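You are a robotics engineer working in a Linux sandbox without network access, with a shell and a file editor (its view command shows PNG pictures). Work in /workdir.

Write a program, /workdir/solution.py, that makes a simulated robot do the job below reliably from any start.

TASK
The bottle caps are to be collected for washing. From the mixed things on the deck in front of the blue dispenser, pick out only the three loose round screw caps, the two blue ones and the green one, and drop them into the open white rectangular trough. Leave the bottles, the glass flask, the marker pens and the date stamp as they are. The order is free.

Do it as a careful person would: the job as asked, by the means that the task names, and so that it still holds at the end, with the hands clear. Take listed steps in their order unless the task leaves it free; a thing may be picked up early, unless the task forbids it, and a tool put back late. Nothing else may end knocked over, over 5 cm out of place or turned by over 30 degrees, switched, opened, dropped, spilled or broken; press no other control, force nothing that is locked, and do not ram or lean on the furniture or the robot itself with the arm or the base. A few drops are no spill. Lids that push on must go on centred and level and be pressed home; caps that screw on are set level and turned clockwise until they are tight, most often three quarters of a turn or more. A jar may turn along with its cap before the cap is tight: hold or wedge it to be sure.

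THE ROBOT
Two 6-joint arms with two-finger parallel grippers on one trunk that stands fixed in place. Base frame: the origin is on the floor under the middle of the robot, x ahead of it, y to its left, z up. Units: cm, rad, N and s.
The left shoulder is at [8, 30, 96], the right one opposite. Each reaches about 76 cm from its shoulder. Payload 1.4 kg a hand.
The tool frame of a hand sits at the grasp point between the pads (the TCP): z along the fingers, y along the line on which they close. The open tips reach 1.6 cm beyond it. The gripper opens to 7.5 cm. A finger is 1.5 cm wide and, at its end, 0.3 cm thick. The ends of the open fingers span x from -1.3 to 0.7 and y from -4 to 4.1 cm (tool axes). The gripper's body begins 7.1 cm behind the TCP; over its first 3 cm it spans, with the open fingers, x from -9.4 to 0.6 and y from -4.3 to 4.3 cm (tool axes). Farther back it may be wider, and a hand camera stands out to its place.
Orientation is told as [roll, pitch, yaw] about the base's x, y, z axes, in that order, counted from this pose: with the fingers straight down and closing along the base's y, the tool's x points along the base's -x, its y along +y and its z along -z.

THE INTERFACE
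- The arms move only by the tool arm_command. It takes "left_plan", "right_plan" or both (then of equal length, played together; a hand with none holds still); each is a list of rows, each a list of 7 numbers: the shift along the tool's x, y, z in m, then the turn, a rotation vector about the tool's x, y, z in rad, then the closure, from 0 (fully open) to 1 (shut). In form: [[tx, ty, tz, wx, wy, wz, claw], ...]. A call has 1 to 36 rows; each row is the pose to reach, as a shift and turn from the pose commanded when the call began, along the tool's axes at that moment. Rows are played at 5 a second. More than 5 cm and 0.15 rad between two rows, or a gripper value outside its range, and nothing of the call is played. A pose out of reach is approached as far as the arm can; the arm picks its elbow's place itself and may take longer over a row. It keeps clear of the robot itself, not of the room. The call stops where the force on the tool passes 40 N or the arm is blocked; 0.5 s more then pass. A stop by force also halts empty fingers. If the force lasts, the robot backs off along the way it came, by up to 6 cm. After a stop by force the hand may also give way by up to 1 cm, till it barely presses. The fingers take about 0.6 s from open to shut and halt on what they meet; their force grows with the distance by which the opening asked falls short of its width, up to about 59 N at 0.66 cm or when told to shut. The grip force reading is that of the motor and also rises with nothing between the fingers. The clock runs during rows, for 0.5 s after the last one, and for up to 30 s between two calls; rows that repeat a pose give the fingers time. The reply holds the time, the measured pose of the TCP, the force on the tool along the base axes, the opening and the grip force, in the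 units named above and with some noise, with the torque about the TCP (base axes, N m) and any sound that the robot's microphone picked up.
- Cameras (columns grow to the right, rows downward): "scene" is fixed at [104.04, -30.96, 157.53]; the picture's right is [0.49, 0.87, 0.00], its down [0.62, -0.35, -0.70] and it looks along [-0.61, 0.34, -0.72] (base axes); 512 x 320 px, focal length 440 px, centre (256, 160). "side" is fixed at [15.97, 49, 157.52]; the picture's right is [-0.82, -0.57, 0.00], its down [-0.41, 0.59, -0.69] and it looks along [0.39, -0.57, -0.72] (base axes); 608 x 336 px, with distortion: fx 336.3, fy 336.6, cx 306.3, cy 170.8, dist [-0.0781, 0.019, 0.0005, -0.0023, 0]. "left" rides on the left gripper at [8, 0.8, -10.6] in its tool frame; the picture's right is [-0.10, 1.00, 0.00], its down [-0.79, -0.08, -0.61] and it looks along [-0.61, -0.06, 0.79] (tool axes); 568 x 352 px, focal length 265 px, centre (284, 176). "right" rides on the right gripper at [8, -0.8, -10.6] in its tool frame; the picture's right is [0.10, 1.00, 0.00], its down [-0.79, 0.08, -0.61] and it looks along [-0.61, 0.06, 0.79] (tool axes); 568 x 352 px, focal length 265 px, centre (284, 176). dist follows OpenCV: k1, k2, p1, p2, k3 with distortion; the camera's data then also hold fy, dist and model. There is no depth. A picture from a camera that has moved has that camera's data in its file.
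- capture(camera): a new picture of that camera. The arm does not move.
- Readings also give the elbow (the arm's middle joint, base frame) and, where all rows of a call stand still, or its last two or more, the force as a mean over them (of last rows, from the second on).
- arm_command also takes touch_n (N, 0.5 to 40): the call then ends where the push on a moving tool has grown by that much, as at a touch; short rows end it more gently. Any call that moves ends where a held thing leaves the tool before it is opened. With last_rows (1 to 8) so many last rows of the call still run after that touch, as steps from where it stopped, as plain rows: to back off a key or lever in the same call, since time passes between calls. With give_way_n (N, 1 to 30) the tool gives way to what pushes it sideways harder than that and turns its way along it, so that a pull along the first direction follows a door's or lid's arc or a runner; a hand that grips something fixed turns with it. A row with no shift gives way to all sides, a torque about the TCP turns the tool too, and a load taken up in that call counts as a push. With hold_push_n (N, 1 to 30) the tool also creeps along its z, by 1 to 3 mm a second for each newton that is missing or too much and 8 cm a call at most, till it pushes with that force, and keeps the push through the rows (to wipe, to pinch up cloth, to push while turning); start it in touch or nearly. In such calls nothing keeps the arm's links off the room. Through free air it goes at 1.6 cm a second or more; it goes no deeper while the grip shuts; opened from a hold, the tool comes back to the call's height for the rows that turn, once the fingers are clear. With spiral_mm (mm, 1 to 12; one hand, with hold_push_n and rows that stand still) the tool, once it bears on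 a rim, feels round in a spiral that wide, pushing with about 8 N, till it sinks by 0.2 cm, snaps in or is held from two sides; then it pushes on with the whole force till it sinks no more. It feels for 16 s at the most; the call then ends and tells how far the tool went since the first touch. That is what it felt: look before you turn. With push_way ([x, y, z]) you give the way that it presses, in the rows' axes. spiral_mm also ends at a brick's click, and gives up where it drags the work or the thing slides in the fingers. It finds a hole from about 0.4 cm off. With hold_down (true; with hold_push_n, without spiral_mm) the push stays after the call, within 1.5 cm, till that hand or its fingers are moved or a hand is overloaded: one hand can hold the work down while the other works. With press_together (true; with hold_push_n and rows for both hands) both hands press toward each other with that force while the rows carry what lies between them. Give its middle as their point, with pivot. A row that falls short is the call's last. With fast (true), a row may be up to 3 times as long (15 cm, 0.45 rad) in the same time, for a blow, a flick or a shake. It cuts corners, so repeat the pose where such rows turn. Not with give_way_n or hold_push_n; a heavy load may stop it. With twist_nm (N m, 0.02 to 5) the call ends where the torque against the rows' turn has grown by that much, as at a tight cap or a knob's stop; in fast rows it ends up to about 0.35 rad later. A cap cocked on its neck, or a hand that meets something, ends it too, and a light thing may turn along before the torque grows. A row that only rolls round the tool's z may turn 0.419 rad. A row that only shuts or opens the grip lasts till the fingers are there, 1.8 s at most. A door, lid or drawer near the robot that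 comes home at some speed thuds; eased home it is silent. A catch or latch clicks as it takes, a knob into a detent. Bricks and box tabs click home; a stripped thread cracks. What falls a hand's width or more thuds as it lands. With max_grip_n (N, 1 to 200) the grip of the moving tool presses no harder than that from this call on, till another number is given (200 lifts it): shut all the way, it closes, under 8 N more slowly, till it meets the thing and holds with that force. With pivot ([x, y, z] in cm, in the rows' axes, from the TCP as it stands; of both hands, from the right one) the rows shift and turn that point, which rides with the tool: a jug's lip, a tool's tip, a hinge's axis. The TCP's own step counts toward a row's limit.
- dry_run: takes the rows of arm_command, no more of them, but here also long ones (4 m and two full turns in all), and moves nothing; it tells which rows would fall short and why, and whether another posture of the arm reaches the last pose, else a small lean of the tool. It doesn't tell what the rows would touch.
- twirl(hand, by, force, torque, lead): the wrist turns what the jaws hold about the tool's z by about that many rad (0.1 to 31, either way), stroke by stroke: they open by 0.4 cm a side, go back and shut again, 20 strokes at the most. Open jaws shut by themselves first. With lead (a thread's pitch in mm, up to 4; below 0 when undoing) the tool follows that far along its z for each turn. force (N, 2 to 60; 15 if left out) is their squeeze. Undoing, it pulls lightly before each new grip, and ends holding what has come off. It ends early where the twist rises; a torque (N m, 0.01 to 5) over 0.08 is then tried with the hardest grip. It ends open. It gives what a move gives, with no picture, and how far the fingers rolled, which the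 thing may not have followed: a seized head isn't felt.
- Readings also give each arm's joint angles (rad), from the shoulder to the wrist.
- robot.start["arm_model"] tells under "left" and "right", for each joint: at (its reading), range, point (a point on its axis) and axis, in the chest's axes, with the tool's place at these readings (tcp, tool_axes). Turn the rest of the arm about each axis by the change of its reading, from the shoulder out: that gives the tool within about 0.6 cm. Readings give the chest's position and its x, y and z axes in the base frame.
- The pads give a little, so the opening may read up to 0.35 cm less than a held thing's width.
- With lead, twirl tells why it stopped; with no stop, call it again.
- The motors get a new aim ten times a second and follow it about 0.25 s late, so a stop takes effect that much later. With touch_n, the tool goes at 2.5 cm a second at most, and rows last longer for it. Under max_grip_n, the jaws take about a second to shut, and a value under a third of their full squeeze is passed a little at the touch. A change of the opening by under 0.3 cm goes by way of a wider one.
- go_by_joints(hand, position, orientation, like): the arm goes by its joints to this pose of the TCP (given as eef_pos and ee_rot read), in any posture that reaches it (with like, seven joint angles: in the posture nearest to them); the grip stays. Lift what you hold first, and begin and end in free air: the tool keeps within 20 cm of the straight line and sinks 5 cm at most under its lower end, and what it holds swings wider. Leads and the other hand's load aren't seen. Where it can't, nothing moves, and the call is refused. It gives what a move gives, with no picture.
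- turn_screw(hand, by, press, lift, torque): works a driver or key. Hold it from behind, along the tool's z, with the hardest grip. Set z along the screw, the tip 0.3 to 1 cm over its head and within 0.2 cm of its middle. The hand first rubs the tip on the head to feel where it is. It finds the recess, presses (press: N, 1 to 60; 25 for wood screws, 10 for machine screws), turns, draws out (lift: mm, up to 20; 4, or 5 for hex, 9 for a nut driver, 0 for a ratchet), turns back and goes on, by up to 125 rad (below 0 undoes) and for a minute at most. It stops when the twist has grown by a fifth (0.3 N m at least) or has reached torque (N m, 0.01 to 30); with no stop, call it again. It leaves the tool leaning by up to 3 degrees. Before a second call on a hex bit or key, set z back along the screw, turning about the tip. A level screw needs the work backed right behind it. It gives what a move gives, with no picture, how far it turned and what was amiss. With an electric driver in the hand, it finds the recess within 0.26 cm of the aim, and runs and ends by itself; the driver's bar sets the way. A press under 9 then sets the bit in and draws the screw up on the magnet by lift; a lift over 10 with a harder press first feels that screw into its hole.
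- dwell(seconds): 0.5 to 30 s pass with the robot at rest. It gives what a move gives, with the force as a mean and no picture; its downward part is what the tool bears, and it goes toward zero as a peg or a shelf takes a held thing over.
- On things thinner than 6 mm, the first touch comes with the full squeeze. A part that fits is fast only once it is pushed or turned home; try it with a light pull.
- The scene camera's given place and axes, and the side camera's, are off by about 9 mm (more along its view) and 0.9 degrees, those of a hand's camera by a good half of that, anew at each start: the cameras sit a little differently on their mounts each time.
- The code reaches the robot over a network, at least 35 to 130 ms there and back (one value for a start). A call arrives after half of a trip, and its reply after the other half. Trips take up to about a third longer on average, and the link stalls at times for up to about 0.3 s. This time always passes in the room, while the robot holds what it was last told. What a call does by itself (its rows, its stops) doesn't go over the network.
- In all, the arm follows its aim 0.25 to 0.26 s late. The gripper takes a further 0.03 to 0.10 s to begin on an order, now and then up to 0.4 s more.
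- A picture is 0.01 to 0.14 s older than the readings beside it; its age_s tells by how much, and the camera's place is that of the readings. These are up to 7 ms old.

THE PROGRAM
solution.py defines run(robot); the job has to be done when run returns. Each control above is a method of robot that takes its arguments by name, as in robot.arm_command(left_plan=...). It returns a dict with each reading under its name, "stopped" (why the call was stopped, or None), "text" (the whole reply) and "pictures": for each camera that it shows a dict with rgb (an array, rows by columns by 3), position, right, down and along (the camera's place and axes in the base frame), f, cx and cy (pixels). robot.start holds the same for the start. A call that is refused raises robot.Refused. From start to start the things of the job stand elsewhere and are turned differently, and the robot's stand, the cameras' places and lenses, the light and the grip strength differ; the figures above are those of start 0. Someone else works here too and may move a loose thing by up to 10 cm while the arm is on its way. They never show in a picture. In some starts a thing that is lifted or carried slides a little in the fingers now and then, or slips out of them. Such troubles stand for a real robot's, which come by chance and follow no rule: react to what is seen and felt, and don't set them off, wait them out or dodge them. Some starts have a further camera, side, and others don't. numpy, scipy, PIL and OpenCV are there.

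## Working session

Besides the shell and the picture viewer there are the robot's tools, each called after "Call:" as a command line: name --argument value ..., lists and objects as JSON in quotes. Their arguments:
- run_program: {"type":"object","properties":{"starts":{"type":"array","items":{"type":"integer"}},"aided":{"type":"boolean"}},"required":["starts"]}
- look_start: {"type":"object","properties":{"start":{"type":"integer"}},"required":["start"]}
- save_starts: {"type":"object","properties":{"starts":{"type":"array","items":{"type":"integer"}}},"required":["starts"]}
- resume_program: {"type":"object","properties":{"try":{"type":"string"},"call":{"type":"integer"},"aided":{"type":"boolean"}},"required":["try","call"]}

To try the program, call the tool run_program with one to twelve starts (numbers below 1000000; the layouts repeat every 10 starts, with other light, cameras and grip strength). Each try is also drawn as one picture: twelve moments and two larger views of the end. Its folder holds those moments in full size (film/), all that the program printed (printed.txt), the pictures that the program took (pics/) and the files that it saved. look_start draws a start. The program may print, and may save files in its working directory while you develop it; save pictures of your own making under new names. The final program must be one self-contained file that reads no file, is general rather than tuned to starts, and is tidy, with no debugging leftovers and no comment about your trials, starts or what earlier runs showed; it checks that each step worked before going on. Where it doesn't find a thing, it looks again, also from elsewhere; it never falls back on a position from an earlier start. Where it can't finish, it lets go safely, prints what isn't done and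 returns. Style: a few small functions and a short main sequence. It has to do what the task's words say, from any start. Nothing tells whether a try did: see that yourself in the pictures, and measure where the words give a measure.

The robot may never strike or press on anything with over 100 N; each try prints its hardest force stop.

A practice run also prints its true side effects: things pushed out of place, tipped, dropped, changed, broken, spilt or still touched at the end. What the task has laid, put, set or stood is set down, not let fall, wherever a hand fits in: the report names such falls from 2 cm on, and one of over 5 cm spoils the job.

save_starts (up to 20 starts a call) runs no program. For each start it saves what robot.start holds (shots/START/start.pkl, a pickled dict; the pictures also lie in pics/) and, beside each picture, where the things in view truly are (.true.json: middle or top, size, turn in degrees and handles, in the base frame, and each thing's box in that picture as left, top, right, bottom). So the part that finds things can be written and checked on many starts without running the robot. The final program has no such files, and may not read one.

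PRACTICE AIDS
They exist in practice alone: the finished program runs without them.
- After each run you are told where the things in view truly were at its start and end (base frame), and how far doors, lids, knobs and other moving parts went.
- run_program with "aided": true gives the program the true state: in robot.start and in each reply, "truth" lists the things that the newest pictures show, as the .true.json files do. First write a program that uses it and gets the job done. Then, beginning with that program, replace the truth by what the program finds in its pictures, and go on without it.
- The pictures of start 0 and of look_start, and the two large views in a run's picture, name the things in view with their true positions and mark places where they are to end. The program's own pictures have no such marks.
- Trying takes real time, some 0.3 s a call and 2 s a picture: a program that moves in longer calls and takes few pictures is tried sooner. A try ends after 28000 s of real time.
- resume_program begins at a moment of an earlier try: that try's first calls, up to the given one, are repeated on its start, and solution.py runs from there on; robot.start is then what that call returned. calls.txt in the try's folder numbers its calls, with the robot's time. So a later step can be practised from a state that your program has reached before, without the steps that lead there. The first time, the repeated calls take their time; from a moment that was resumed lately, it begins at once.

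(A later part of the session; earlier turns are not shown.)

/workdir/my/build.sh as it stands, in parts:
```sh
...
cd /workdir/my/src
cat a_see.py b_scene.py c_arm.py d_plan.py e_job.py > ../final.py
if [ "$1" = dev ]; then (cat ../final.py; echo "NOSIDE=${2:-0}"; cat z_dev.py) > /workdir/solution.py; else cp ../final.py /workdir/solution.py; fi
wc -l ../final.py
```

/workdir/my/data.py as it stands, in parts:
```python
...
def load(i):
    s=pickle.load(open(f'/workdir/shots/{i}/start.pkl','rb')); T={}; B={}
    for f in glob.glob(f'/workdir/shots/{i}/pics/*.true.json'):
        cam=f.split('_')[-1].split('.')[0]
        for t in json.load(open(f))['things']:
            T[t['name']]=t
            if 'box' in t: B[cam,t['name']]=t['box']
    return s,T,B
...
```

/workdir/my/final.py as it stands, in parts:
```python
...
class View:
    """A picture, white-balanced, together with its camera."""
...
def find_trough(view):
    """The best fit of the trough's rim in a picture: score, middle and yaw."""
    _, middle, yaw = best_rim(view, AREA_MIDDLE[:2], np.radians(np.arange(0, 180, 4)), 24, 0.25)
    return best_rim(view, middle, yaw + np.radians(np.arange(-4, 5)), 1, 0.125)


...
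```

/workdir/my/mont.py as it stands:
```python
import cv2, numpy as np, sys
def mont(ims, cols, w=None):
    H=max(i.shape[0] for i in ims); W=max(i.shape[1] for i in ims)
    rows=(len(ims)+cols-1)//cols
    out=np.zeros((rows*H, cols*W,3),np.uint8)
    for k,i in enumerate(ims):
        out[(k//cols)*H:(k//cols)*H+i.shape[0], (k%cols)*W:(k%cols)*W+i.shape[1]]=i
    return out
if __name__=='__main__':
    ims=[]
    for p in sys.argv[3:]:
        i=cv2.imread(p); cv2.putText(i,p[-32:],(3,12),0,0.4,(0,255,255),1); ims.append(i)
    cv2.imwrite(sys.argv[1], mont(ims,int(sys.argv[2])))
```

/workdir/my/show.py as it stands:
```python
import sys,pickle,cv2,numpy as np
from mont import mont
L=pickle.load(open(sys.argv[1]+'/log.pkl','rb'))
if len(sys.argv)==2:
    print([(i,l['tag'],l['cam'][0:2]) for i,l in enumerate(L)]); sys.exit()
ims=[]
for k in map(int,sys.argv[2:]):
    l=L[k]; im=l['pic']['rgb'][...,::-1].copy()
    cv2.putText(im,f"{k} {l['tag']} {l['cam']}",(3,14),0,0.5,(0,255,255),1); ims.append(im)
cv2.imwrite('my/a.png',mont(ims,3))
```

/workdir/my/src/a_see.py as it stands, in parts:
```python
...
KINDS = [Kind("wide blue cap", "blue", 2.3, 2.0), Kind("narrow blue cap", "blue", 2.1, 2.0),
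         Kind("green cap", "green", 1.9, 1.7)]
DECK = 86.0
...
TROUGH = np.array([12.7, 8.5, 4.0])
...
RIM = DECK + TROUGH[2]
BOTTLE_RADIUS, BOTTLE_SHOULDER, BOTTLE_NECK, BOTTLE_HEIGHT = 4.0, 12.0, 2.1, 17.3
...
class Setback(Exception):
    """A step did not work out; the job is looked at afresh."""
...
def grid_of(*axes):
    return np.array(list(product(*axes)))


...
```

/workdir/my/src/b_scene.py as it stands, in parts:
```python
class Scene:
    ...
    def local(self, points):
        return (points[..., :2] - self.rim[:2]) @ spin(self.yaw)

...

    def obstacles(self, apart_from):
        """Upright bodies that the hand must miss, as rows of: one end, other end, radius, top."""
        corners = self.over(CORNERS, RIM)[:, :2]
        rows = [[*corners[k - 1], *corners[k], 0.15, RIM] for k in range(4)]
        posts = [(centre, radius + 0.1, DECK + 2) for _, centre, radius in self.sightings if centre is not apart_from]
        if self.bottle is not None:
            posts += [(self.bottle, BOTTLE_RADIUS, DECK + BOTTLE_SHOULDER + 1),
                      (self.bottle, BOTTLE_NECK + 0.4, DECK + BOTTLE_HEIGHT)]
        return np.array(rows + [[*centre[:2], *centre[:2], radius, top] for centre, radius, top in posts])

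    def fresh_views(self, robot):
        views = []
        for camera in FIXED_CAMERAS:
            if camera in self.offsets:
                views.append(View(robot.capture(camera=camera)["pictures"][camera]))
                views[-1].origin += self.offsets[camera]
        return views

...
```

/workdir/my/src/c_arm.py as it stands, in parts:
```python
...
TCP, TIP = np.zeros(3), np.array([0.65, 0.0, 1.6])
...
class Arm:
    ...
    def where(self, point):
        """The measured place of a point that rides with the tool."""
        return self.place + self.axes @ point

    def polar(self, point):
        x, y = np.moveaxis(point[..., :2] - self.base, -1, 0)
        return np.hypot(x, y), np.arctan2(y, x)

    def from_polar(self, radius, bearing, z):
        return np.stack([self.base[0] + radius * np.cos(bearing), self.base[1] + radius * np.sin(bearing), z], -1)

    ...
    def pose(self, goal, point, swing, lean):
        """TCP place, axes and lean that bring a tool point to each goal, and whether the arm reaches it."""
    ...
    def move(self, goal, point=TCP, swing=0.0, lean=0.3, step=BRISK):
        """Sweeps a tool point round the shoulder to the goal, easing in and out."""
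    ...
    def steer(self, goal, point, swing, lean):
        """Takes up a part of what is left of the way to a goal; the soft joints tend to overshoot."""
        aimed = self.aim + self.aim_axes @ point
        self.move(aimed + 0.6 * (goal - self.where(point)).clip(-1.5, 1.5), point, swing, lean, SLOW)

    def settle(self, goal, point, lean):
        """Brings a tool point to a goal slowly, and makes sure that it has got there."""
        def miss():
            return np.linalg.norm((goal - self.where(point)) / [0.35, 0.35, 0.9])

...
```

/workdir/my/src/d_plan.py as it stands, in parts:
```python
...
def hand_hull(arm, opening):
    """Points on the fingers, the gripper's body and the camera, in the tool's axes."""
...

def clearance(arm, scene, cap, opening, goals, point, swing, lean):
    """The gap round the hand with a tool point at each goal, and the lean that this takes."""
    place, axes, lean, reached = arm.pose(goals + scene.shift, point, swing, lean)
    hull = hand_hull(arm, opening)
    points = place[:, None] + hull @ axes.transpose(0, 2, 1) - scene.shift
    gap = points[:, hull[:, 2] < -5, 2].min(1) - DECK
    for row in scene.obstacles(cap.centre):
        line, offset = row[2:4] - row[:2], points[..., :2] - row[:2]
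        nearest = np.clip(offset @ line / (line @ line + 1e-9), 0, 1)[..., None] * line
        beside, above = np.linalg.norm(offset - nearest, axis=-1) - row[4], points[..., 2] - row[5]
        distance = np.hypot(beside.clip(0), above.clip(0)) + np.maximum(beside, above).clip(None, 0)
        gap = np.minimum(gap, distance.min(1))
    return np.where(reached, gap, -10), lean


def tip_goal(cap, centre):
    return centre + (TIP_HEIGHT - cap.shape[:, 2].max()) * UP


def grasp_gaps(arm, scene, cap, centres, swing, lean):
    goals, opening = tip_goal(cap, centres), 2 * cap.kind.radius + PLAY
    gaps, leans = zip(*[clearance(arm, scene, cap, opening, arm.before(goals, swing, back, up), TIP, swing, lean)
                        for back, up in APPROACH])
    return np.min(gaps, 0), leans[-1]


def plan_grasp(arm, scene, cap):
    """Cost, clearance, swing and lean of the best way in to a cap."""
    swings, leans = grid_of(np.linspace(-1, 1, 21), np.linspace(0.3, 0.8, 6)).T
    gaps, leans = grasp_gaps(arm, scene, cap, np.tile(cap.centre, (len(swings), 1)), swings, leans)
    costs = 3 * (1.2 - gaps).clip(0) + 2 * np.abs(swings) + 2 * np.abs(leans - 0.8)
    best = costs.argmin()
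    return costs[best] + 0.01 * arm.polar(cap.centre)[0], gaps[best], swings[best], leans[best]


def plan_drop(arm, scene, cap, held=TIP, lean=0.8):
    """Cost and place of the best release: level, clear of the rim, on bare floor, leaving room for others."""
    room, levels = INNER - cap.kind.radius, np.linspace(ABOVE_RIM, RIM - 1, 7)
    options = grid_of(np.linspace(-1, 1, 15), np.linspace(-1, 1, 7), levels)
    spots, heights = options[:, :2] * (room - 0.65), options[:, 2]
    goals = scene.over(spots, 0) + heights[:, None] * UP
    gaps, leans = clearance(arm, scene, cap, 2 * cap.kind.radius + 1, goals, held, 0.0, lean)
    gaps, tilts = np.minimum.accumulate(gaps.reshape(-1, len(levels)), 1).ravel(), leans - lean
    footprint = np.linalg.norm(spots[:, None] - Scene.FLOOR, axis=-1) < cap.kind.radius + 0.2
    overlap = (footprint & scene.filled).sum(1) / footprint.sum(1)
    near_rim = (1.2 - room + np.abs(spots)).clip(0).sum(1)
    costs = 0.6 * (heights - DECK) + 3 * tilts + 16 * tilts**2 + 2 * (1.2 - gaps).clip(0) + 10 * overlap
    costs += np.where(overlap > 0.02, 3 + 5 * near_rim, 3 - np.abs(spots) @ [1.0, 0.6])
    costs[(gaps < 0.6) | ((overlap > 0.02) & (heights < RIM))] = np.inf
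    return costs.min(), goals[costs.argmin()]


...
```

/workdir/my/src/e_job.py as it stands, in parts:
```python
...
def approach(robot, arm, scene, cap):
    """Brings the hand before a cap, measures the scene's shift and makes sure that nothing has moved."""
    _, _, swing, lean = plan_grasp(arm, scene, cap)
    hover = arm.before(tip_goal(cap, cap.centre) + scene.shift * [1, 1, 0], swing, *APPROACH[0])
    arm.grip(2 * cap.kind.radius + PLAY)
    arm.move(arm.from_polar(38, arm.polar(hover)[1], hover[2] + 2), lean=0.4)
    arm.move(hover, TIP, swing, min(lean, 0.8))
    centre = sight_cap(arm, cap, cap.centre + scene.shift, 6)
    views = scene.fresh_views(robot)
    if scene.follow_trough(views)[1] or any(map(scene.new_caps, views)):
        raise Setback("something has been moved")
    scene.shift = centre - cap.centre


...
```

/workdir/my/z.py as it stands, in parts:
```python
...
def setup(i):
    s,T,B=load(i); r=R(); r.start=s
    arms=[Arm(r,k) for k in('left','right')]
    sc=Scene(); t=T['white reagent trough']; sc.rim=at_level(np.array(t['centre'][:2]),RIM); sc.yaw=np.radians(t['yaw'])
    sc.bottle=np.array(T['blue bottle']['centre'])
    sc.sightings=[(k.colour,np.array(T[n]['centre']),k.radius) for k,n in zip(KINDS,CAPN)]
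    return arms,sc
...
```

```bash
cd /workdir && cut -c1-220 runs/016_start29/dev.txt | tail -36; python3 my/show.py runs/016_start29 | cut -c1-1500
```

```text
  56.2 refit_trough  0.78 [ 0.05  0.41 -0.32]
  63.5 release goal [-3.15 -1.05] 91.5 r 59.9 miss [0.06 0.1  0.38] lean 48 w 4.56 
  74.4 survey  offs {'scene': array([0., 0., 0.]), 'side': array([ 0.37, -0.5 ,  0.  ])} areas [15.25  0.   16.    0.  ] bottle [64.27 17.93 94.65] sight [('blue', array([56.98, -4.04]), 2.01), ('green', array([ 68.05, -
  74.4 choose (narrow blue cap@[56.98 -4.04 87.  ], right) | caps (narrow blue cap@[56.98 -4.04 87.  ], green cap@[ 68.05 -23.02  86.85]) grasp (0.57, 2.14, 0.00, 0.80) drops (6.27, 2.21)
  84.5 sight_cap  err  tipmiss [ 9.2   4.43 -8.78] lean 46 swing 0 mount [-0.33 -0.11  0.23] n3 drift 0.05
  89.2 sight_cap  err  tipmiss [ 4.81  2.17 -4.26] lean 46 swing 0 mount [-0.33 -0.1   0.25] n4 drift 0.06
  91.8 sight_cap  err  tipmiss [ 2.04  0.89 -2.38] lean 46 swing 0 mount [-0.33 -0.11  0.23] n5 drift 0.04
  94.3 sight_cap  err  tipmiss [ 0.23  0.04 -0.11] lean 46 swing 0 mount [-0.31 -0.11  0.2 ] n6 drift 0.04
 101.5 pick_up ([ 0.07 -0.    1.34], 0.80) w 4.09 shift [ 0.42  0.12 -0.34]
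 104.9 refit_trough  0.54 [-0.24  0.1  -0.04]
 107.6 refit_trough  0.53 [-0.51  0.06  0.11]
 112.8 release goal [3.35 1.25] 92.0 r 65.0 miss [ 0.07 -0.16  0.62] lean 46 w 4.09 
 123.7 survey  offs {'scene': array([0., 0., 0.]), 'side': array([ 0.37, -0.51,  0.  ])} areas [34.5   0.   39.25  0.  ] bottle [64.26 17.92 94.65] sight [('green', array([ 68.04, -23.02]), 1.77)]
 123.7 choose (green cap@[ 68.04 -23.02  86.85], right) | caps (green cap@[ 68.04 -23.02  86.85]) grasp (4.55, -0.11, 0.00, 0.80) drops (14.33, 11.12)
 132.6 sight_cap  err  tipmiss [11.    1.23 -8.47] lean 46 swing 0 mount [-0.31 -0.11  0.2 ] n6 drift 0.05
 137.3 sight_cap  err  tipmiss [ 4.88  0.62 -4.62] lean 46 swing -0 mount [-0.33 -0.11  0.23] n7 drift 0.04
 139.9 sight_cap  err  tipmiss [ 1.6   0.35 -3.01] lean 46 swing 0 mount [-0.33 -0.11  0.24] n8 drift 0.07
 142.4 sight_cap  err  tipmiss [-0.62  0.16 -1.58] lean 46 swing 0 mount [-0.33 -0.11  0.24] n8 drift 0.04
 144.4 sight_cap  err  tipmiss [-1.28  0.13 -1.26] lean 46 swing 0 mount [-0.33 -0.11  0.24] n8 drift 0.05
 146.6 sight_cap  err  tipmiss [-1.22  0.16 -1.2 ] lean 46 swing 0 mount [-0.33 -0.11  0.23] n9 drift 0.07
 148.7 sight_cap  err  tipmiss [-0.91  0.07 -1.3 ] lean 46 swing -0 mount [-0.33 -0.11  0.24] n10 drift 0.07
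 150.7 sight_cap  err  tipmiss [-0.75  0.01 -1.38] lean 46 swing 0 mount [-0.33 -0.11  0.23] n11 drift 0.06
 152.7 sight_cap  err  tipmiss [-0.85  0.02 -1.46] lean 46 swing 0 mount [-0.31 -0.11  0.23] n12 drift 0.03
 152.7 pick_up SETBACK the fingers did not come round the green cap
 162.9 survey  offs {'scene': array([0., 0., 0.]), 'side': array([ 0.57, -0.54,  0.  ])} areas [33.75  0.   37.5   0.  ] bottle [64.47 17.89 94.65] sight [('green', array([ 68.06, -23.05]), 1.76)]
 162.9 choose (green cap@[ 68.06 -23.05  86.85], right) | caps (green cap@[ 68.06 -23.05  86.85]) grasp (1.56, 1.15, 0.40, 0.80) drops (11.95, 10.24)
 172.3 sight_cap  err  tipmiss [ 8.77  4.93 -8.35] lean 46 swing 23 mount [-0.29 -0.11  0.22] n13 drift 0.04
 176.8 sight_cap  err  tipmiss [ 4.37  2.84 -4.64] lean 46 swing 23 mount [-0.31 -0.11  0.23] n14 drift 0.06
 179.4 sight_cap  err  tipmiss [ 1.49  1.2  -2.74] lean 46 swing 23 mount [-0.31 -0.11  0.23] n15 drift 0.07
 181.8 sight_cap  err  tipmiss [ 0.15  0.15 -0.5 ] lean 46 swing 23 mount [-0.31 -0.11  0.23] n15 drift 0.04
 183.7 sight_cap  err  tipmiss [-0.11  0.04 -0.28] lean 46 swing 23 mount [-0.31 -0.11  0.23] n15 drift 0.07
 191.0 pick_up ([0.51 0.   1.36], 0.80) w 3.64 shift [ 0.26  0.51 -0.38]
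 194.8 refit_trough  0.49 [-0.2   0.17  0.02]
 197.6 refit_trough  0.62 [-0.11 -0.07 -0.09]
 205.3 release goal [-0.51 -0.97] 91.5 r 59.5 miss [0.06 0.08 0.4 ] lean 46 w 3.64 
 216.2 survey  offs {'scene': array([0., 0., 0.]), 'side': array([ 0.58, -0.54,  0.  ])} areas [27.   16.75 28.5  16.75] bottle [64.47 17.89 94.65] sight []
[(0, 'survey', 'sc'), (1, 'survey', 'si'), (2, 'sight_cap', 'ri'), (3, 'approach', 'sc'), (4, 'approach', 'si'), (5, 'sight_cap', 'ri'), (6, 'sight_cap', 'ri'), (7, 'sight_cap', 'ri'), (8, 'sight_cap', 'ri'), (9, 'sight_trough', 'ri'), (10, 'sight_trough', 'ri'), (11, 'sight_trough', 'sc'), (12, 'sight_trough', 'si'), (13, 'sight_trough', 'ri'), (14, 'sight_trough', 'ri'), (15, 'sight_trough', 'sc'), (16, 'sight_trough', 'si'), (17, 'survey', 'sc'), (18, 'survey', 'si'), (19, 'sight_cap', 'ri'), (20, 'approach', 'sc'), (21, 'approach', 'si'), (22, 'sight_cap', 'ri'), (23, 'sight_cap', 'ri'), (24, 'sight_cap', 'ri'), (25, 'sight_trough', 'ri'), (26, 'sight_trough', 'ri'), (27, 'sight_trough', 'sc'), (28, 'sight_trough', 'si'), (29, 'survey', 'sc'), (30, 'survey', 'si'), (31, 'sight_cap', 'ri'), (32, 'approach', 'sc'), (33, 'approach', 'si'), (34, 'sight_cap', 'ri'), (35, 'sight_cap', 'ri'), (36, 'sight_cap', 'ri'), (37, 'sight_cap', 'ri'), (38, 'sight_cap', 'ri'), (39, 'sight_cap', 'ri'), (40, 'sight_cap', 'ri'), (41, 'sight_cap', 'ri'), (42, 'survey', 'sc'), (43, 'survey', 'si'), (44, 'sight_cap', 'ri'), (45, 'approach', 'sc'), (46, 'approach', 'si'), (47, 'sight_cap', 'ri'), (48, 'sight_cap', 'ri'), (49, 'sight_cap', 'ri'), (50, 'sight_cap', 'ri'), (51, 'sight_trough', 'ri'), (52, 'sight_trough', 'ri'), (53, 'sight_trough', 'sc'), (54, 'sight_trough', 'si'), (55, 'survey', 'sc'), (56, 'survey', 'si')]
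```

View /workdir/runs/016_start29/film.png

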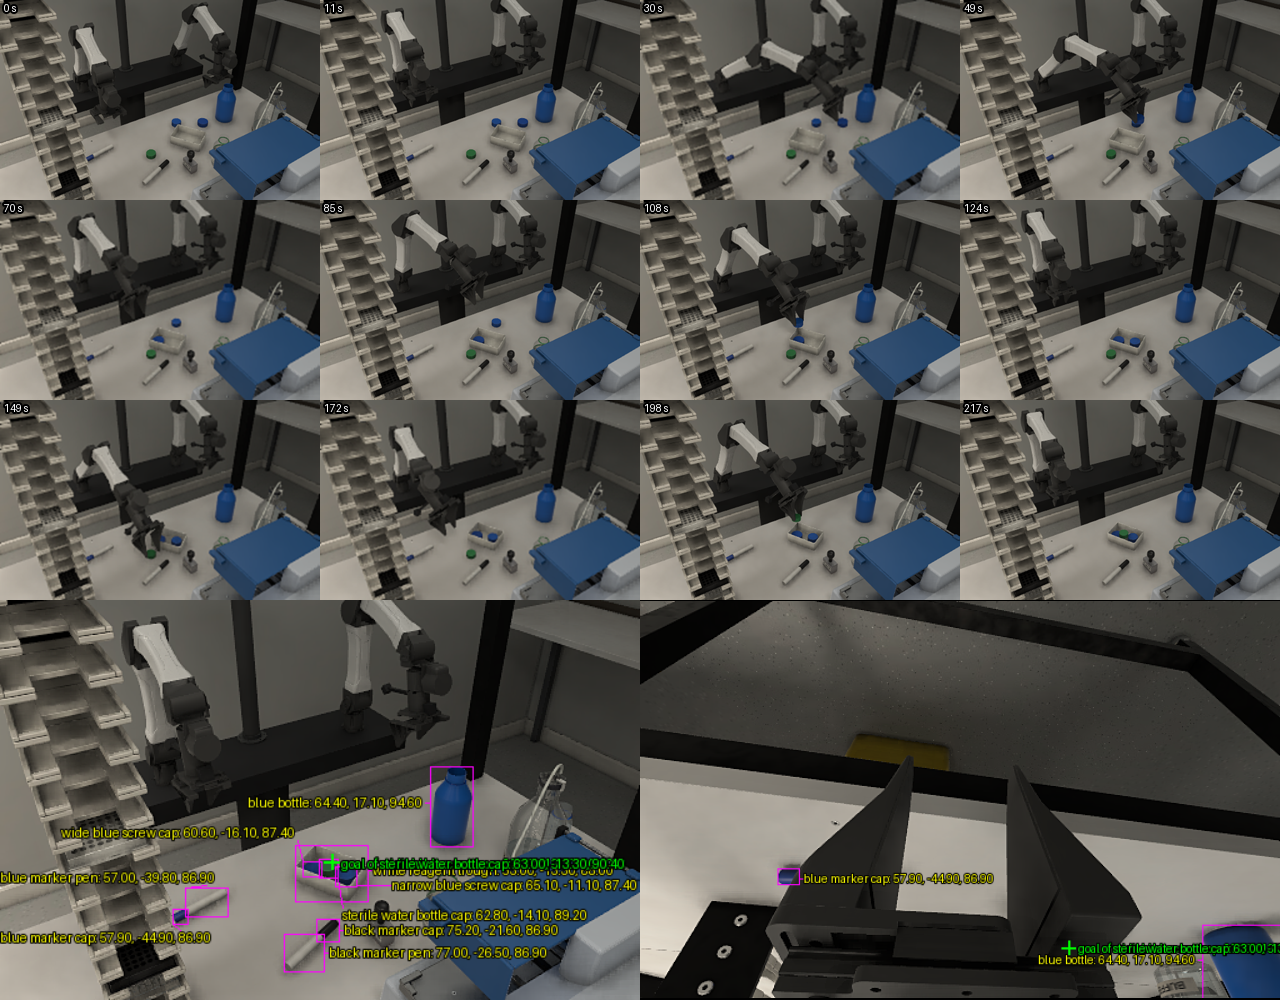

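```bash
cd /workdir && cat > my/ttrace.py <<'E'
import sys,cv2,pickle,glob
sys.path.insert(0,'my')
from final import *
L=pickle.load(open(sys.argv[1]+'/log.pkl','rb'))
for k,l in enumerate(L):
    if l['cam']=='scene':
        s,m,y=find_trough(View(l['pic'])); print(k,l['t'],l['tag'],'%.2f'%s,m.round(1),'%.0f'%np.degrees(y))
E
python3 my/ttrace.py runs/016_start29; head -14 runs/016_start29/dev.txt | cut -c1-200; sed 's/  */ /g; s/\[ /[/g' runs/016_start29/play.txt | cut -d q -f1 | sed -n '5,13p;/^ *13[0-9]\./,/^ *15[3-9]\./p'; python3 my/show.py runs/016_start29 0 3 11 2 5 6 7 8 38
```

```text
0 10.7 survey 0.66 [68.7 -6.3] 35
3 23.0 approach 0.71 [68.7 -6.3] 35
11 48.4 sight_trough 0.74 [ 66.2 -14.5] 35
15 56.2 sight_trough 0.68 [ 66.1 -14.5] 34
17 74.4 survey 0.77 [ 66.1 -14.5] 35
20 84.5 approach 0.77 [ 66.1 -14.5] 35
27 107.6 sight_trough 0.70 [ 66.1 -14.5] 35
29 123.7 survey 0.78 [ 66.1 -14.5] 35
32 132.6 approach 0.77 [ 66.1 -14.5] 35
42 162.9 survey 0.79 [ 63.2 -13.6] 30
45 172.3 approach 0.76 [ 63.2 -13.6] 29
53 197.6 sight_trough 0.78 [ 63.1 -13.6] 29
55 216.2 survey 0.77 [ 63.2 -13.6] 30
  10.7 survey  offs {'scene': array([0., 0., 0.]), 'side': array([ 0.24, -0.76,  0.  ])} areas [0. 0. 0. 0.] bottle [64.14 17.69 94.65] sight [('blue', array([62.9 ,  6.03]), 2.17), ('blue', array([56
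  10.7 choose (wide blue cap@[62.9   6.03 87.  ], right) | caps (wide blue cap@[62.9   6.03 87.  ], narrow blue cap@[56.96 -4.02 87.  ], green cap@[ 68.07 -23.06  86.85]) grasp (0.71, 1.86, 0.00, 0.82
  23.0 sight_cap  err  tipmiss [ 9.06  5.55 -8.33] lean 46 swing -0 mount None n0 drift 0.02
  27.5 sight_cap  err  tipmiss [ 4.31  2.61 -4.81] lean 48 swing 0 mount None n0 drift 0.04
  30.1 sight_cap  err  tipmiss [ 1.47  0.91 -2.78] lean 48 swing 0 mount None n0 drift 0.06
  32.5 sight_cap  err  tipmiss [ 0.43  0.04 -0.61] lean 47 swing 0 mount [-0.34 -0.14  0.26] n1 drift 0.07
  34.4 sight_cap  err  tipmiss [ 0.15 -0.14 -0.33] lean 48 swing 0 mount [-0.33 -0.13  0.19] n2 drift 0.04
  41.6 pick_up ([ 0.34 -0.    1.39], 0.83) w 4.57 shift [ 0.37  0.02 -0.14]
  45.3 refit_trough  0.24 [-1.15 -0.09  1.13]
  48.4 refit_trough  0.19 [ 2.32 -1.23  1.92]
  53.5 refit_trough  0.60 [0.13 0.76 0.47]
  56.2 refit_trough  0.78 [ 0.05  0.41 -0.32]
  63.5 release goal [-3.15 -1.05] 91.5 r 59.9 miss [0.06 0.1  0.38] lean 48 w 4.56 
  74.4 survey  offs {'scene': array([0., 0., 0.]), 'side': array([ 0.37, -0.5 ,  0.  ])} areas [15.25  0.   16.    0.  ] bottle [64.27 17.93 94.65] sight [('blue', array([56.98, -4.04]), 2.01), ('gree
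 16.0 approach r rows 1 dt 5.3 cmd [0. 0. 0.] moved [-0.02 0.02 -0.01] lag [-0.2 0.08 0.06] rot [-0. 0. -0.2] w 6.39 F [2.0, -0.7, -0.4] 
 19.6 approach r rows 12 dt 3.6 cmd [5.1 20.33 1.8 ] moved [4.69 20.21 1.9 ] lag [0.21 0.2 -0.04] rot [0.1 -0.4 -0.1] w 6.39 F [-0.8, -1.8, 0.1] 
 23.0 approach r rows 11 dt 3.4 cmd [15.78 9.99 -0.42] moved [15.64 10.08 -0.21] lag [0.35 0.12 -0.25] rot [0. -0.2 -0.1] w 6.39 F [-5.8, -4.4, -0.7] 
 27.5 pick_up r rows 9 dt 4.5 cmd [4.44 2.73 -3.61] moved [4.62 2.8 -3.38] lag [0.17 0.05 -0.48] rot [0. 0.1 0. ] w 6.39 F [-5.5, -4.5, 0.1] 
 30.1 pick_up r rows 6 dt 2.6 cmd [2.45 1.5 -2.03] moved [2.61 1.65 -1.92] lag [0.01 -0.1 -0.59] rot [-0. 0.6 -0. ] w 6.39 F [-6.6, -4.4, -0.5] 
 32.5 pick_up r rows 5 dt 2.4 cmd [1.47 1.02 -2.19] moved [1.5 1.03 -2.04] lag [-0.02 -0.12 -0.73] rot [0. 0.6 0. ] w 6.39 F [-7.6, -4.1, 0.3] 
 34.4 pick_up r rows 2 dt 1.9 cmd [0.26 0.03 -0.37] moved [0.24 0.11 -0.25] lag [-0. -0.2 -0.85] rot [-0. 0.7 -0. ] w 6.39 F [-5.7, -3.8, 0.6] 
 36.9 pick_up r rows 1 dt 2.5 cmd [0. 0. 0.] moved [0.09 0.08 -0.26] lag [-0.09 -0.28 -0.59] rot [0. 1. -0.] w 4.57 F [-2.4, -1.6, 0.0] 
 39.0 pick_up r rows 4 dt 2.1 cmd [-0.32 -0.23 3.34] moved [-0.66 -0.53 1.62] lag [0.24 0.02 1.14] rot [0.1 -1.1 0.1] w 4.57 F [5.0, 3.8, 0.1] 
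 132.6 approach r rows 8 dt 2.8 cmd [13.86 1.6 -0.42] moved [13.97 1.61 -0.46] lag [0.26 0.15 -0.08] rot [-0.2 -0.5 -0.2] w 5.56 F [-4.3, -0.3, -1.7] 
 137.3 pick_up r rows 10 dt 4.7 cmd [5.76 0.52 -3.9 ] moved [5.83 0.66 -3.58] lag [0.19 0.01 -0.4 ] rot [-0.1 0.1 -0.1] w 5.56 F [-3.6, 0.3, -0.4] 
 139.9 pick_up r rows 6 dt 2.6 cmd [2.71 0.39 -1.92] moved [3.1 0.35 -1.54] lag [-0.2 0.04 -0.78] rot [-0.1 1.1 -0.1] w 5.56 F [-7.1, -0.1, -0.7] 
 142.4 pick_up r rows 5 dt 2.5 cmd [1.84 0.3 -2.21] moved [2.07 0.28 -1.35] lag [-0.44 0.07 -1.65] rot [-0.2 1.9 -0.2] w 5.56 F [-6.7, -0.5, 1.6] 
 144.4 pick_up r rows 3 dt 2.0 cmd [-0.37 0.09 -0.9 ] moved [0.51 0.07 -0.31] lag [-1.32 0.09 -2.24] rot [-0.3 4.1 -0.3] w 5.56 F [5.4, 0.5, 3.6] 
 146.6 pick_up r rows 3 dt 2.2 cmd [-0.77 0.07 -0.76] moved [0. 0.02 -0.13] lag [-2.09 0.14 -2.86] rot [-0.5 5.9 -0.5] w 5.55 F [7.0, -0.4, 3.3] 
 148.7 pick_up r rows 3 dt 2.1 cmd [-0.73 0.1 -0.72] moved [-0.36 0.07 0.02] lag [-2.46 0.17 -3.6 ] rot [-0.5 7.5 -1. ] w 5.55 F [7.0, -0.1, 4.2] 
 150.7 pick_up r rows 3 dt 2.0 cmd [-0.55 0.04 -0.78] moved [-0.12 0.06 0.02] lag [-2.89 0.15 -4.4 ] rot [-0.5 8.8 -1.2] w 5.55 F [6.2, 0.2, 5.8] 
 152.7 pick_up r rows 3 dt 2.0 cmd [-0.45 0.01 -0.83] moved [0.02 0.02 0.01] lag [-3.36 0.14 -5.24] rot [-0.6 10.1 -1.2] w 5.55 F [5.4, -0.2, 5.5] 
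 155.6 r rows 7 dt 2.9 cmd [-0.5 -0.06 11.64] moved [-3.84 0. 5.03] lag [-0.02 0.07 1.37] rot [-0.1 -1. -0.6] w 5.56 F [0.2, -0.5, -2.0] 
```

View /workdir/my/a.png

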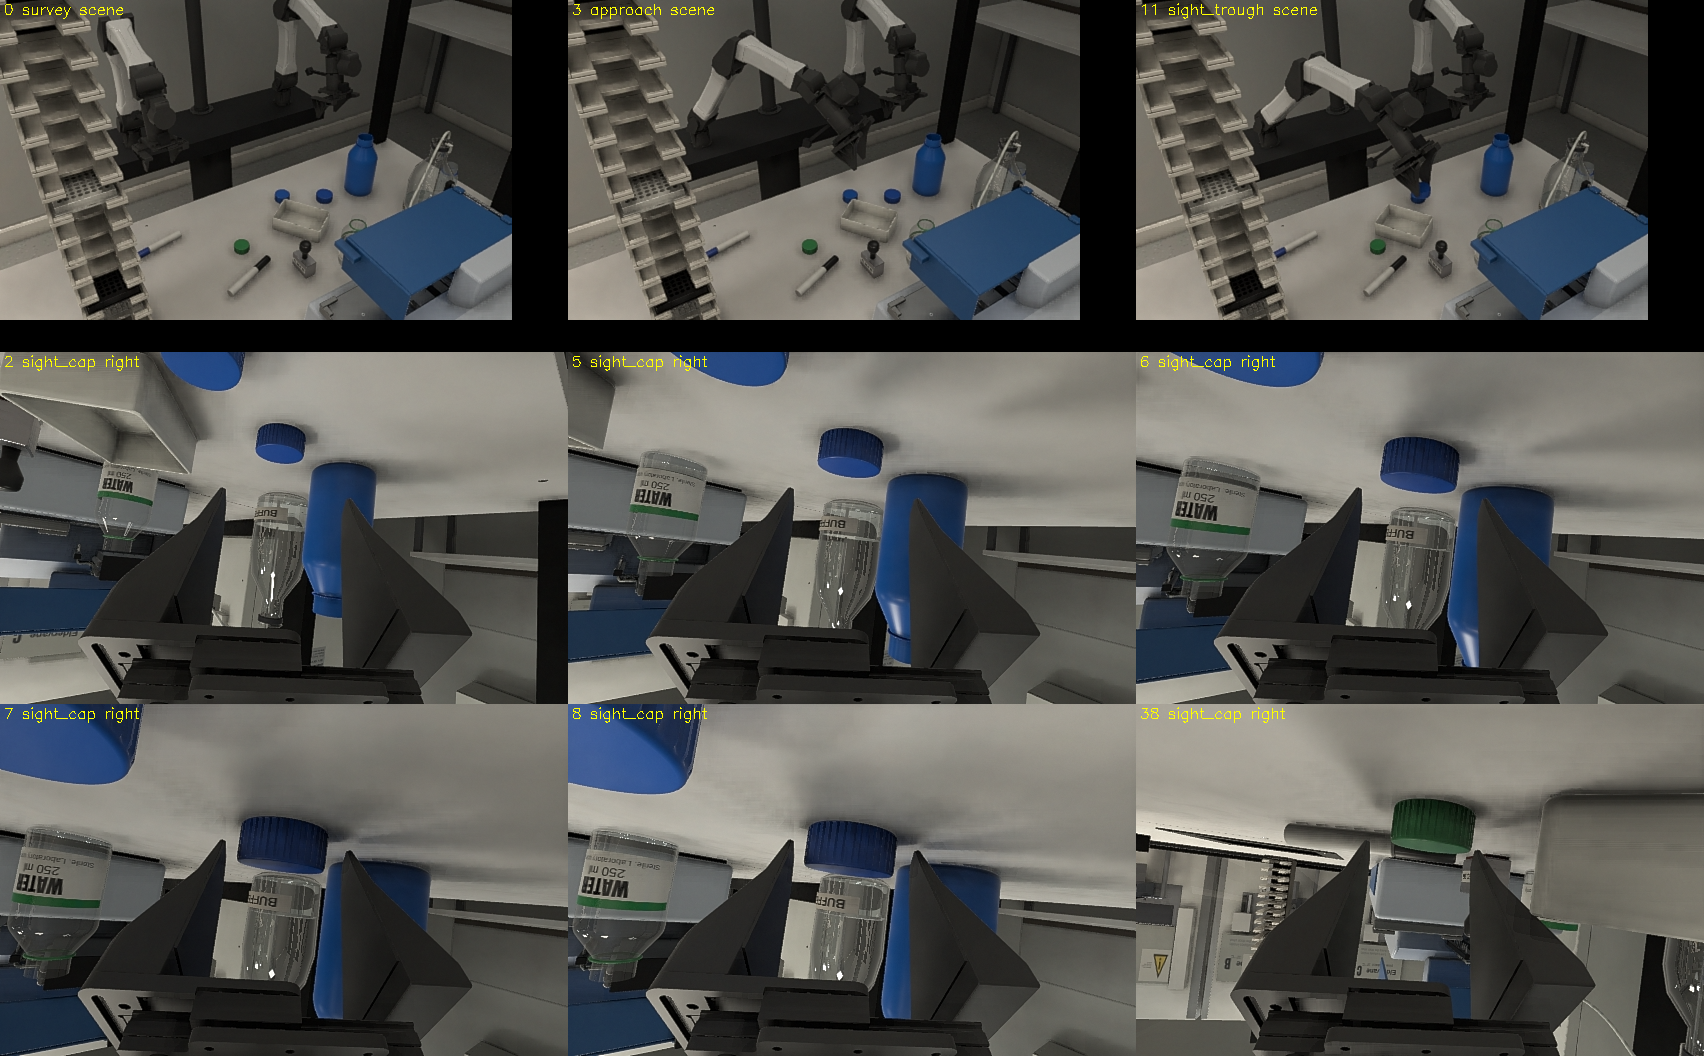

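```bash
cd /workdir && grep -B11 "SETBACK" runs/016_start23/dev.txt | cut -c1-200; t=$(grep SETBACK runs/016_start23/dev.txt | head -1 | awk '{print $1}'); sed 's/  */ /g; s/\[ /[/g' runs/016_start23/play.txt | cut -d q -f1 | grep -B8 -A1 "^ *$t"; python3 my/show.py runs/016_start23 | tr -d "'" | grep -o "([0-9]*, survey, sc)" | tr '\n' ' '
```

```text
 123.5 survey  offs {'scene': array([0., 0., 0.]), 'side': array([-0.56,  0.03,  0.  ])} areas [30.75  0.   41.5   0.  ] bottle [70.96 25.17 94.65] sight [('green', array([ 73.  , -12.52]), 1.64)]
 123.5 choose (green cap@[ 73.   -12.52  86.85], right) | caps (green cap@[ 73.   -12.52  86.85]) grasp (2.43, 0.69, 0.00, 0.91) drops (14.56, 15.24)
 133.6 sight_cap  err  tipmiss [12.19  3.35 -9.55] lean 46 swing -0 mount None n0 drift 0.05
 138.4 sight_cap  err  tipmiss [ 4.49  1.48 -4.54] lean 58 swing -0 mount None n0 drift 0.07
 140.7 sight_cap  err  tipmiss [ 0.7   0.55 -2.58] lean 58 swing 0 mount [ 0.28 -0.01 -0.96] n1 drift 0.06
 142.8 sight_cap  err  tipmiss [-0.25  0.28 -0.86] lean 58 swing 0 mount [ 0.34 -0.03 -1.01] n2 drift 0.05
 144.5 sight_cap  err  tipmiss [-0.36  0.19 -0.91] lean 58 swing -0 mount [ 0.33 -0.01 -1.02] n3 drift 0.08
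 146.2 sight_cap  err  tipmiss [-0.26  0.2  -1.16] lean 58 swing 0 mount [ 0.32 -0.01 -1.03] n4 drift 0.09
 147.9 sight_cap  err  tipmiss [-0.23  0.22 -1.35] lean 58 swing 0 mount [ 0.32 -0.01 -1.02] n5 drift 0.06
 149.8 sight_cap  err  tipmiss [-0.14  0.28 -1.47] lean 58 swing 0 mount [ 0.31 -0.01 -1.03] n6 drift 0.08
 151.7 sight_cap  err  tipmiss [-0.13  0.21 -1.47] lean 58 swing -0 mount [ 0.31 -0.01 -1.03] n7 drift 0.08
 151.7 pick_up SETBACK the fingers did not come round the green cap
 133.6 approach r rows 12 dt 3.5 cmd [20.03 4.99 -0.42] moved [20.19 5. 0.02] lag [0.13 0.23 -0.48] rot [-0.1 0.2 -0.1] w 5.57 F [-2.4, -0.9, -0.3] 
 138.4 pick_up r rows 12 dt 4.8 cmd [6.92 1.83 -4.74] moved [7.06 1.92 -4.49] lag [-0.01 0.14 -0.73] rot [-0.1 0.5 -0.2] w 5.57 F [-0.4, -0.4, 1.8] 
 140.7 pick_up r rows 5 dt 2.3 cmd [2.58 0.85 -1.5 ] moved [2.65 0.76 -1.53] lag [-0.08 0.23 -0.7 ] rot [-0.2 0.6 -0. ] w 5.57 F [-8.4, -1.8, -0.7] 
 142.8 pick_up r rows 4 dt 2.1 cmd [0.8 0.32 -1.87] moved [0.83 0.3 -1.65] lag [-0.11 0.25 -0.92] rot [-0.2 0.5 -0. ] w 5.57 F [-8.0, -2.9, 1.4] 
 144.5 pick_up r rows 2 dt 1.7 cmd [-0.15 0.16 -0.52] moved [0.02 0.07 0.04] lag [-0.28 0.34 -1.47] rot [-0.4 0.7 -0.1] w 5.57 F [0.7, 0.2, 3.4] 
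 146.2 pick_up r rows 2 dt 1.7 cmd [-0.22 0.11 -0.55] moved [-0.07 0.02 0.22] lag [-0.43 0.43 -2.24] rot [-0.4 1.6 -0.2] w 5.57 F [6.0, 0.9, 5.9] 
 147.9 pick_up r rows 2 dt 1.7 cmd [-0.16 0.12 -0.7 ] moved [-0.05 -0.02 0.14] lag [-0.53 0.57 -3.08] rot [-0.5 2.2 -0.2] w 5.57 F [5.0, 0.0, 7.7] 
 149.8 pick_up r rows 3 dt 1.9 cmd [-0.14 0.13 -0.81] moved [-0.01 0.01 0.04] lag [-0.66 0.69 -3.93] rot [-0.7 2.5 -0.2] w 5.57 F [4.3, -0.4, 9.7] 
 151.7 pick_up r rows 3 dt 1.9 cmd [-0.08 0.16 -0.88] moved [-0.04 0.08 -0.02] lag [-0.71 0.78 -4.79] rot [-0.7 2.6 -0.2] w 5.57 F [3.7, -0.2, 11.9] 
 154.4 r rows 7 dt 2.7 cmd [-0.48 -0.13 11.18] moved [-1.22 0.21 4.66] lag [0.03 0.44 1.73] rot [-0.2 -1.6 0.1] w 5.57 F [2.2, 0.7, -1.5] 
(0, survey, sc) (17, survey, sc) (30, survey, sc) (43, survey, sc) (57, survey, sc) 
```

```bash
cd /workdir && cat > my/ed.py <<'E'
def sub(p,a,b,new):
    s=open(p).read(); i=s.index(a); j=s.index(b,i) if b else len(s); open(p,'w').write(s[:i]+new+s[j:])
def rep(p,a,b):
    s=open(p).read(); assert a in s,a; open(p,'w').write(s.replace(a,b))
A,B,C,D,E,Z=['/workdir/my/src/'+n for n in('a_see.py','b_scene.py','c_arm.py','d_plan.py','e_job.py','z_dev.py')]
E
python3 - <<'E'
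import sys; sys.path.insert(0,'my')
from ed import *
sub(B,'    def obstacles','    def fresh_views','''    def posts(self, apart_from):
        """Centre, radius and top of the round things that the hand must miss."""
        posts = [(centre, radius + 0.1, DECK + 2) for _, centre, radius in self.sightings if centre is not apart_from]
        if self.bottle is not None:
            posts += [(self.bottle, BOTTLE_RADIUS, DECK + BOTTLE_SHOULDER + 1),
                      (self.bottle, BOTTLE_NECK + 0.4, DECK + BOTTLE_HEIGHT)]
        return posts

''')
sub(D,'def clearance','def tip_goal','''def outside(a, b):
    """The signed distance from where both a and b are below zero."""
    return np.hypot(a.clip(0), b.clip(0)) + np.maximum(a, b).clip(None, 0)


def clearance(arm, scene, cap, opening, goals, point, swing, lean, enter_trough=False):
    """The gap round the hand with a tool point at each goal, and the lean that this takes."""
    place, axes, lean, reached = arm.pose(goals + scene.shift, point, swing, lean)
    hull = hand_hull(arm, opening)
    points = place[:, None] + hull @ axes.transpose(0, 2, 1) - scene.shift
    wall = outside(*np.moveaxis(np.abs(scene.local(points)) - TROUGH[:2] / 2, -1, 0))
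    bodies = [(np.abs(wall + 0.13) - 0.13 if enter_trough else wall, RIM)]
    bodies += [(np.linalg.norm((points - centre)[..., :2], axis=-1) - radius, top)
               for centre, radius, top in scene.posts(cap.centre)]
    gaps = [outside(beside, points[..., 2] - top).min(1) for beside, top in bodies]
    gaps.append(points[:, hull[:, 2] < -5, 2].min(1) - DECK)
    return np.where(reached, np.min(gaps, 0), -10), lean


''')
rep(D,"goals, held, 0.0, lean)\n    gaps, tilts","goals, held, 0.0, lean, enter_trough=True)\n    gaps, tilts")
sub(D,'def plan_grasp','def plan_drop','''def plan_grasp(arm, scene, cap):
    """Cost, clearance, swing and least lean of the best way in to a cap."""
    swings, leans = grid_of(np.linspace(-1.2, 1.2, 25), np.linspace(0.2, 0.8, 7)).T
    gaps, used = grasp_gaps(arm, scene, cap, np.tile(cap.centre, (len(swings), 1)), swings, leans)
    costs = 4 * (1.2 - gaps).clip(0) + 2 * np.abs(swings) + 2 * np.abs(used - 0.8) - 0.1 * leans
    best = costs.argmin()
    return costs[best] + 0.01 * arm.polar(cap.centre)[0], gaps[best], swings[best], leans[best]


''')
rep(C,'''        aimed = self.aim + self.aim_axes @ point
''','''        aimed = self.aim + self.aim_axes @ point
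        if np.linalg.norm(aimed - self.where(point)) > 2.2:
            self.aim, self.aim_axes = self.place, self.axes
            raise Setback(f"the {self.side} hand has met something")
''')
rep(E,"arm.move(hover, TIP, swing, min(lean, 0.8))","arm.move(hover, TIP, swing, lean)")
E
my/build.sh dev; cat > my/z3.py <<'E'
import sys; sys.path.insert(0,'my')
from z import *
from multiprocessing import Pool
arms,sc=setup(0)
print([(r,int(np.degrees(arms[1].pose(arms[1].from_polar(r,0.,DECK+.3),TIP,0.,0.)[2]))) for r in range(48,78,2)])
def box(sc,p): return outside(*(np.abs(sc.local(p))-TROUGH[:2]/2))
def trial(seed):
    rng=np.random.default_rng(seed); arms,sc=setup(seed%10); k=rng.integers(4)
    s0=list(sc.sightings); r0=sc.rim.copy()
    while True:
        a=rng.uniform(0,6.283); d=rng.uniform(4,10)*np.array([np.cos(a),np.sin(a),0]); sc.sightings=list(s0); sc.rim=r0.copy()
        if k==3: sc.rim=r0+d
        else: sc.sightings[k]=(s0[k][0],s0[k][1]+d,s0[k][2])
        P=[(c,r) for _,c,r in sc.sightings]+[(sc.bottle,4)]
        if all(box(sc,c)>r+0.7 for c,r in P) and all(np.linalg.norm((P[i][0]-P[j][0])[:2])>P[i][1]+P[j][1]+0.7 for i in range(4) for j in range(i)) and min(c[0] for c,_ in P)>51: break
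    wanted=list(KINDS); worst=9; info=''
    while sc.sightings:
        caps=sc.caps(wanted)
        g,cap,arm=max(((plan_grasp(a,sc,c)[1],c,a) for c in caps for a in arms),key=lambda o:o[0])
        if g<worst: worst=g; info=(cap.kind.name[:5],round(float(min(a.polar(cap.centre)[0] for a in arms))),round(float(box(sc,cap.centre)-cap.kind.radius),1))
        sc.sightings=[s for s in sc.sightings if s[1] is not cap.centre]; wanted.remove(cap.kind)
    drop=min(plan_drop(a,sc,cap)[0] for a in arms)
    return int(k),round(float(worst),1),info,round(float(drop),1),round(float(min(a.polar(sc.rim)[0] for a in arms)))
R=Pool(2).map(trial,range(120))
for k in range(4):
    r=[x for x in R if x[0]==k]; print(k,len(r),'bad',[x[1:3] for x in r if x[1]<0.2],'nodrop',[x[3:] for x in r if x[3]>20])
E
time OMP_NUM_THREADS=1 python3 my/z3.py
```

```text
813 ../final.py
[(48, 5), (50, 10), (52, 14), (54, 18), (56, 23), (58, 27), (60, 31), (62, 35), (64, 39), (66, 44), (68, 48), (70, 53), (72, 58), (74, 64), (76, 71)]
0 29 bad [(-0.5, ('wide ', 71, 4.4)), (-0.9, ('wide ', 69, 6.8)), (-0.5, ('wide ', 71, 10.2)), (-1.8, ('wide ', 69, 13.4)), (-0.9, ('wide ', 72, 3.5))] nodrop []
1 23 bad [] nodrop []
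2 35 bad [(-1.1, ('green', 72, 3.9)), (-0.4, ('green', 71, 3.5)), (-1.9, ('green', 73, 6.8)), (-1.1, ('green', 72, 4.7)), (-2.0, ('green', 73, 3.6)), (-0.1, ('green', 71, 3.5)), (-4.1, ('green', 76, 8.2)), (-10.0, ('green', 77, 7.3)), (-2.3, ('green', 74, 9.2)), (-0.7, ('green', 71, 1.9)), (-1.5, ('green', 73, 4.4))] nodrop []
3 33 bad [(-0.5, ('wide ', 64, 1.9)), (-0.4, ('green', 69, 1.3)), (-0.1, ('green', 68, 2.3))] nodrop [(inf, 80)]
real	0m51.502s
user	1m35.131s
sys	0m3.139s
```

Call:
run_program --starts '[29]'

```text
start 29: the program ran to its end; ended at 189 s after 113 calls; force stops 0; side effects: none; picture: runs/017_start29/film.png
truly, at the start (base frame, cm): wide blue screw cap middle [63.0, 6.0, 87.0], turned 0.0 degrees; white reagent trough middle [68.7, -6.0, 88.0], turned 34.0 degrees; narrow blue screw cap middle [57.0, -4.0, 87.0], turned 0.0 degrees; sterile water bottle cap middle [68.0, -23.0, 86.8], turned 0.0 degrees; blue marker pen middle [57.0, -39.8, 86.9], turned 10.0 degrees; blue marker cap middle [57.9, -44.9, 86.9], turned 10.0 degrees; blue bottle middle [64.4, 17.1, 94.6], turned 123.0 degrees; black marker cap middle [75.2, -21.6, 86.9], turned 20.0 degrees; black marker pen middle [77.0, -26.5, 86.9], turned 20.0 degrees; small blue-capped bottle middle [78.1, 36.8, 90.6], turned -101.0 degrees; tall glass flask middle [82.8, 22.7, 98.5], turned 0.0 degrees; date stamp middle [81.0, -14.0, 90.2], turned 0.0 degrees
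truly, at the end (base frame, cm): wide blue screw cap middle [70.8, 0.9, 87.4], turned -5.0 degrees; white reagent trough middle [72.4, 2.0, 88.0], turned 33.0 degrees; narrow blue screw cap middle [74.4, 4.6, 87.4], turned 13.0 degrees; sterile water bottle cap middle [69.6, -2.0, 88.3], turned -37.0 degrees; blue marker pen middle [57.0, -39.8, 86.9], turned 10.0 degrees; blue marker cap middle [57.9, -44.9, 86.9], turned 10.0 degrees; blue bottle middle [62.9, 18.2, 94.6], turned 96.0 degrees; black marker cap middle [75.2, -21.6, 86.9], turned 20.0 degrees; black marker pen middle [77.0, -26.5, 86.9], turned 20.0 degrees
truly, parts that move: dispenser plate carrier slides from 0 (shut) to 148 (open) mm: 0 at the start, 0 to 0 on the way, 0 at the end; blue pump cover turns from 0 (shut) to 95 (open) degrees: -0 at the start, -0 to -0 on the way, -0 at the end
All three caps lie in the trough.
```

```bash
cd /workdir && grep -v sight_cap runs/017_start29/dev.txt | cut -c1-250 | sed 's/offs.*areas/areas/'; python3 my/ttrace.py runs/017_start29 | head -5
```

```text
  10.7 survey  areas [0. 0. 0. 0.] bottle [64.24 17.76 94.65] sight [('blue', array([62.9 ,  6.03]), 2.17), ('blue', array([56.96, -4.01]), 2.0), ('green', array([ 68.07, -23.0
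  10.7 choose (wide blue cap@[62.9   6.03 87.  ], right) | caps (wide blue cap@[62.9   6.03 87.  ], narrow blue cap@[56.96 -4.01 87.  ], green cap@[ 68.07 -23.06  86.85]) grasp (0.65, 1.73, 0.00, 0.80) drops (3.71, 2.52)
  42.2 pick_up ([ 0.12 -0.    1.22], 0.83) w 4.54 shift [ 0.36 -0.07 -0.11]
  45.7 refit_trough  0.57 [1.8  1.88 4.71]
  49.3 refit_trough  0.32 [-0.44  1.78  5.11]
  53.4 refit_trough  0.48 [-0.87  0.4   0.29]
  56.7 refit_trough  0.57 [-0.18  0.19 -0.15]
  61.1 release goal [-3.15  1.05] 92.0 r 70.8 miss [-0.08 -0.26  0.38] lean 58 w 4.54 
  72.7 survey  areas [18.25  0.   22.25  0.  ] bottle [64.01 17.76 94.65] sight [('blue', array([56.98, -4.03]), 2.0), ('green', array([ 68.06, -23.05]), 1.77)]
  72.7 choose (narrow blue cap@[56.98 -4.03 87.  ], left) | caps (narrow blue cap@[56.98 -4.03 87.  ], green cap@[ 68.06 -23.05  86.85]) grasp (0.53, 2.13, 0.00, 0.80) drops (4.84, 13.99)
 102.5 pick_up ([0.27 0.   1.26], 0.80) w 4.09 shift [ 1.05 -0.06 -0.53]
 106.0 refit_trough  0.70 [-0.16  0.19 -0.12]
 110.4 refit_trough  0.86 [-0.07  0.21 -0.06]
 117.5 release goal [3.35 1.25] 91.5 r 73.8 miss [-0.07 -0.1   0.54] lean 67 w 4.09 
 129.4 survey  areas [35.5   0.   46.25  0.  ] bottle [62.4  18.9  94.65] sight [('green', array([ 68.06, -23.06]), 1.75)]
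 129.4 choose (green cap@[ 68.06 -23.06  86.85], right) | caps (green cap@[ 68.06 -23.06  86.85]) grasp (0.54, 2.14, 0.00, 0.80) drops (14.02, 14.10)
 160.9 pick_up ([0.18 0.   1.35], 0.80) w 3.7 shift [ 0.46  0.39 -0.4 ]
 165.8 refit_trough  0.53 [-0.36 -0.2   0.4 ]
 170.5 refit_trough  0.65 [ 0.02 -0.13  0.16]
 176.2 release goal [-3.04 -0.97] 91.5 r 71.2 miss [-0.12  0.17  0.49] lean 59 w 3.68 
 187.8 survey  areas [35.    4.25 37.5   7.75] bottle [62.41 18.9  94.65] sight []
0 10.7 survey 0.66 [68.7 -6.3] 35
3 23.6 approach 0.72 [68.7 -6.3] 35
11 49.3 sight_trough 0.63 [72.4  1.8] 34
15 56.7 sight_trough 0.60 [72.5  1.8] 34
17 72.7 survey 0.68 [72.3  1.9] 33
```

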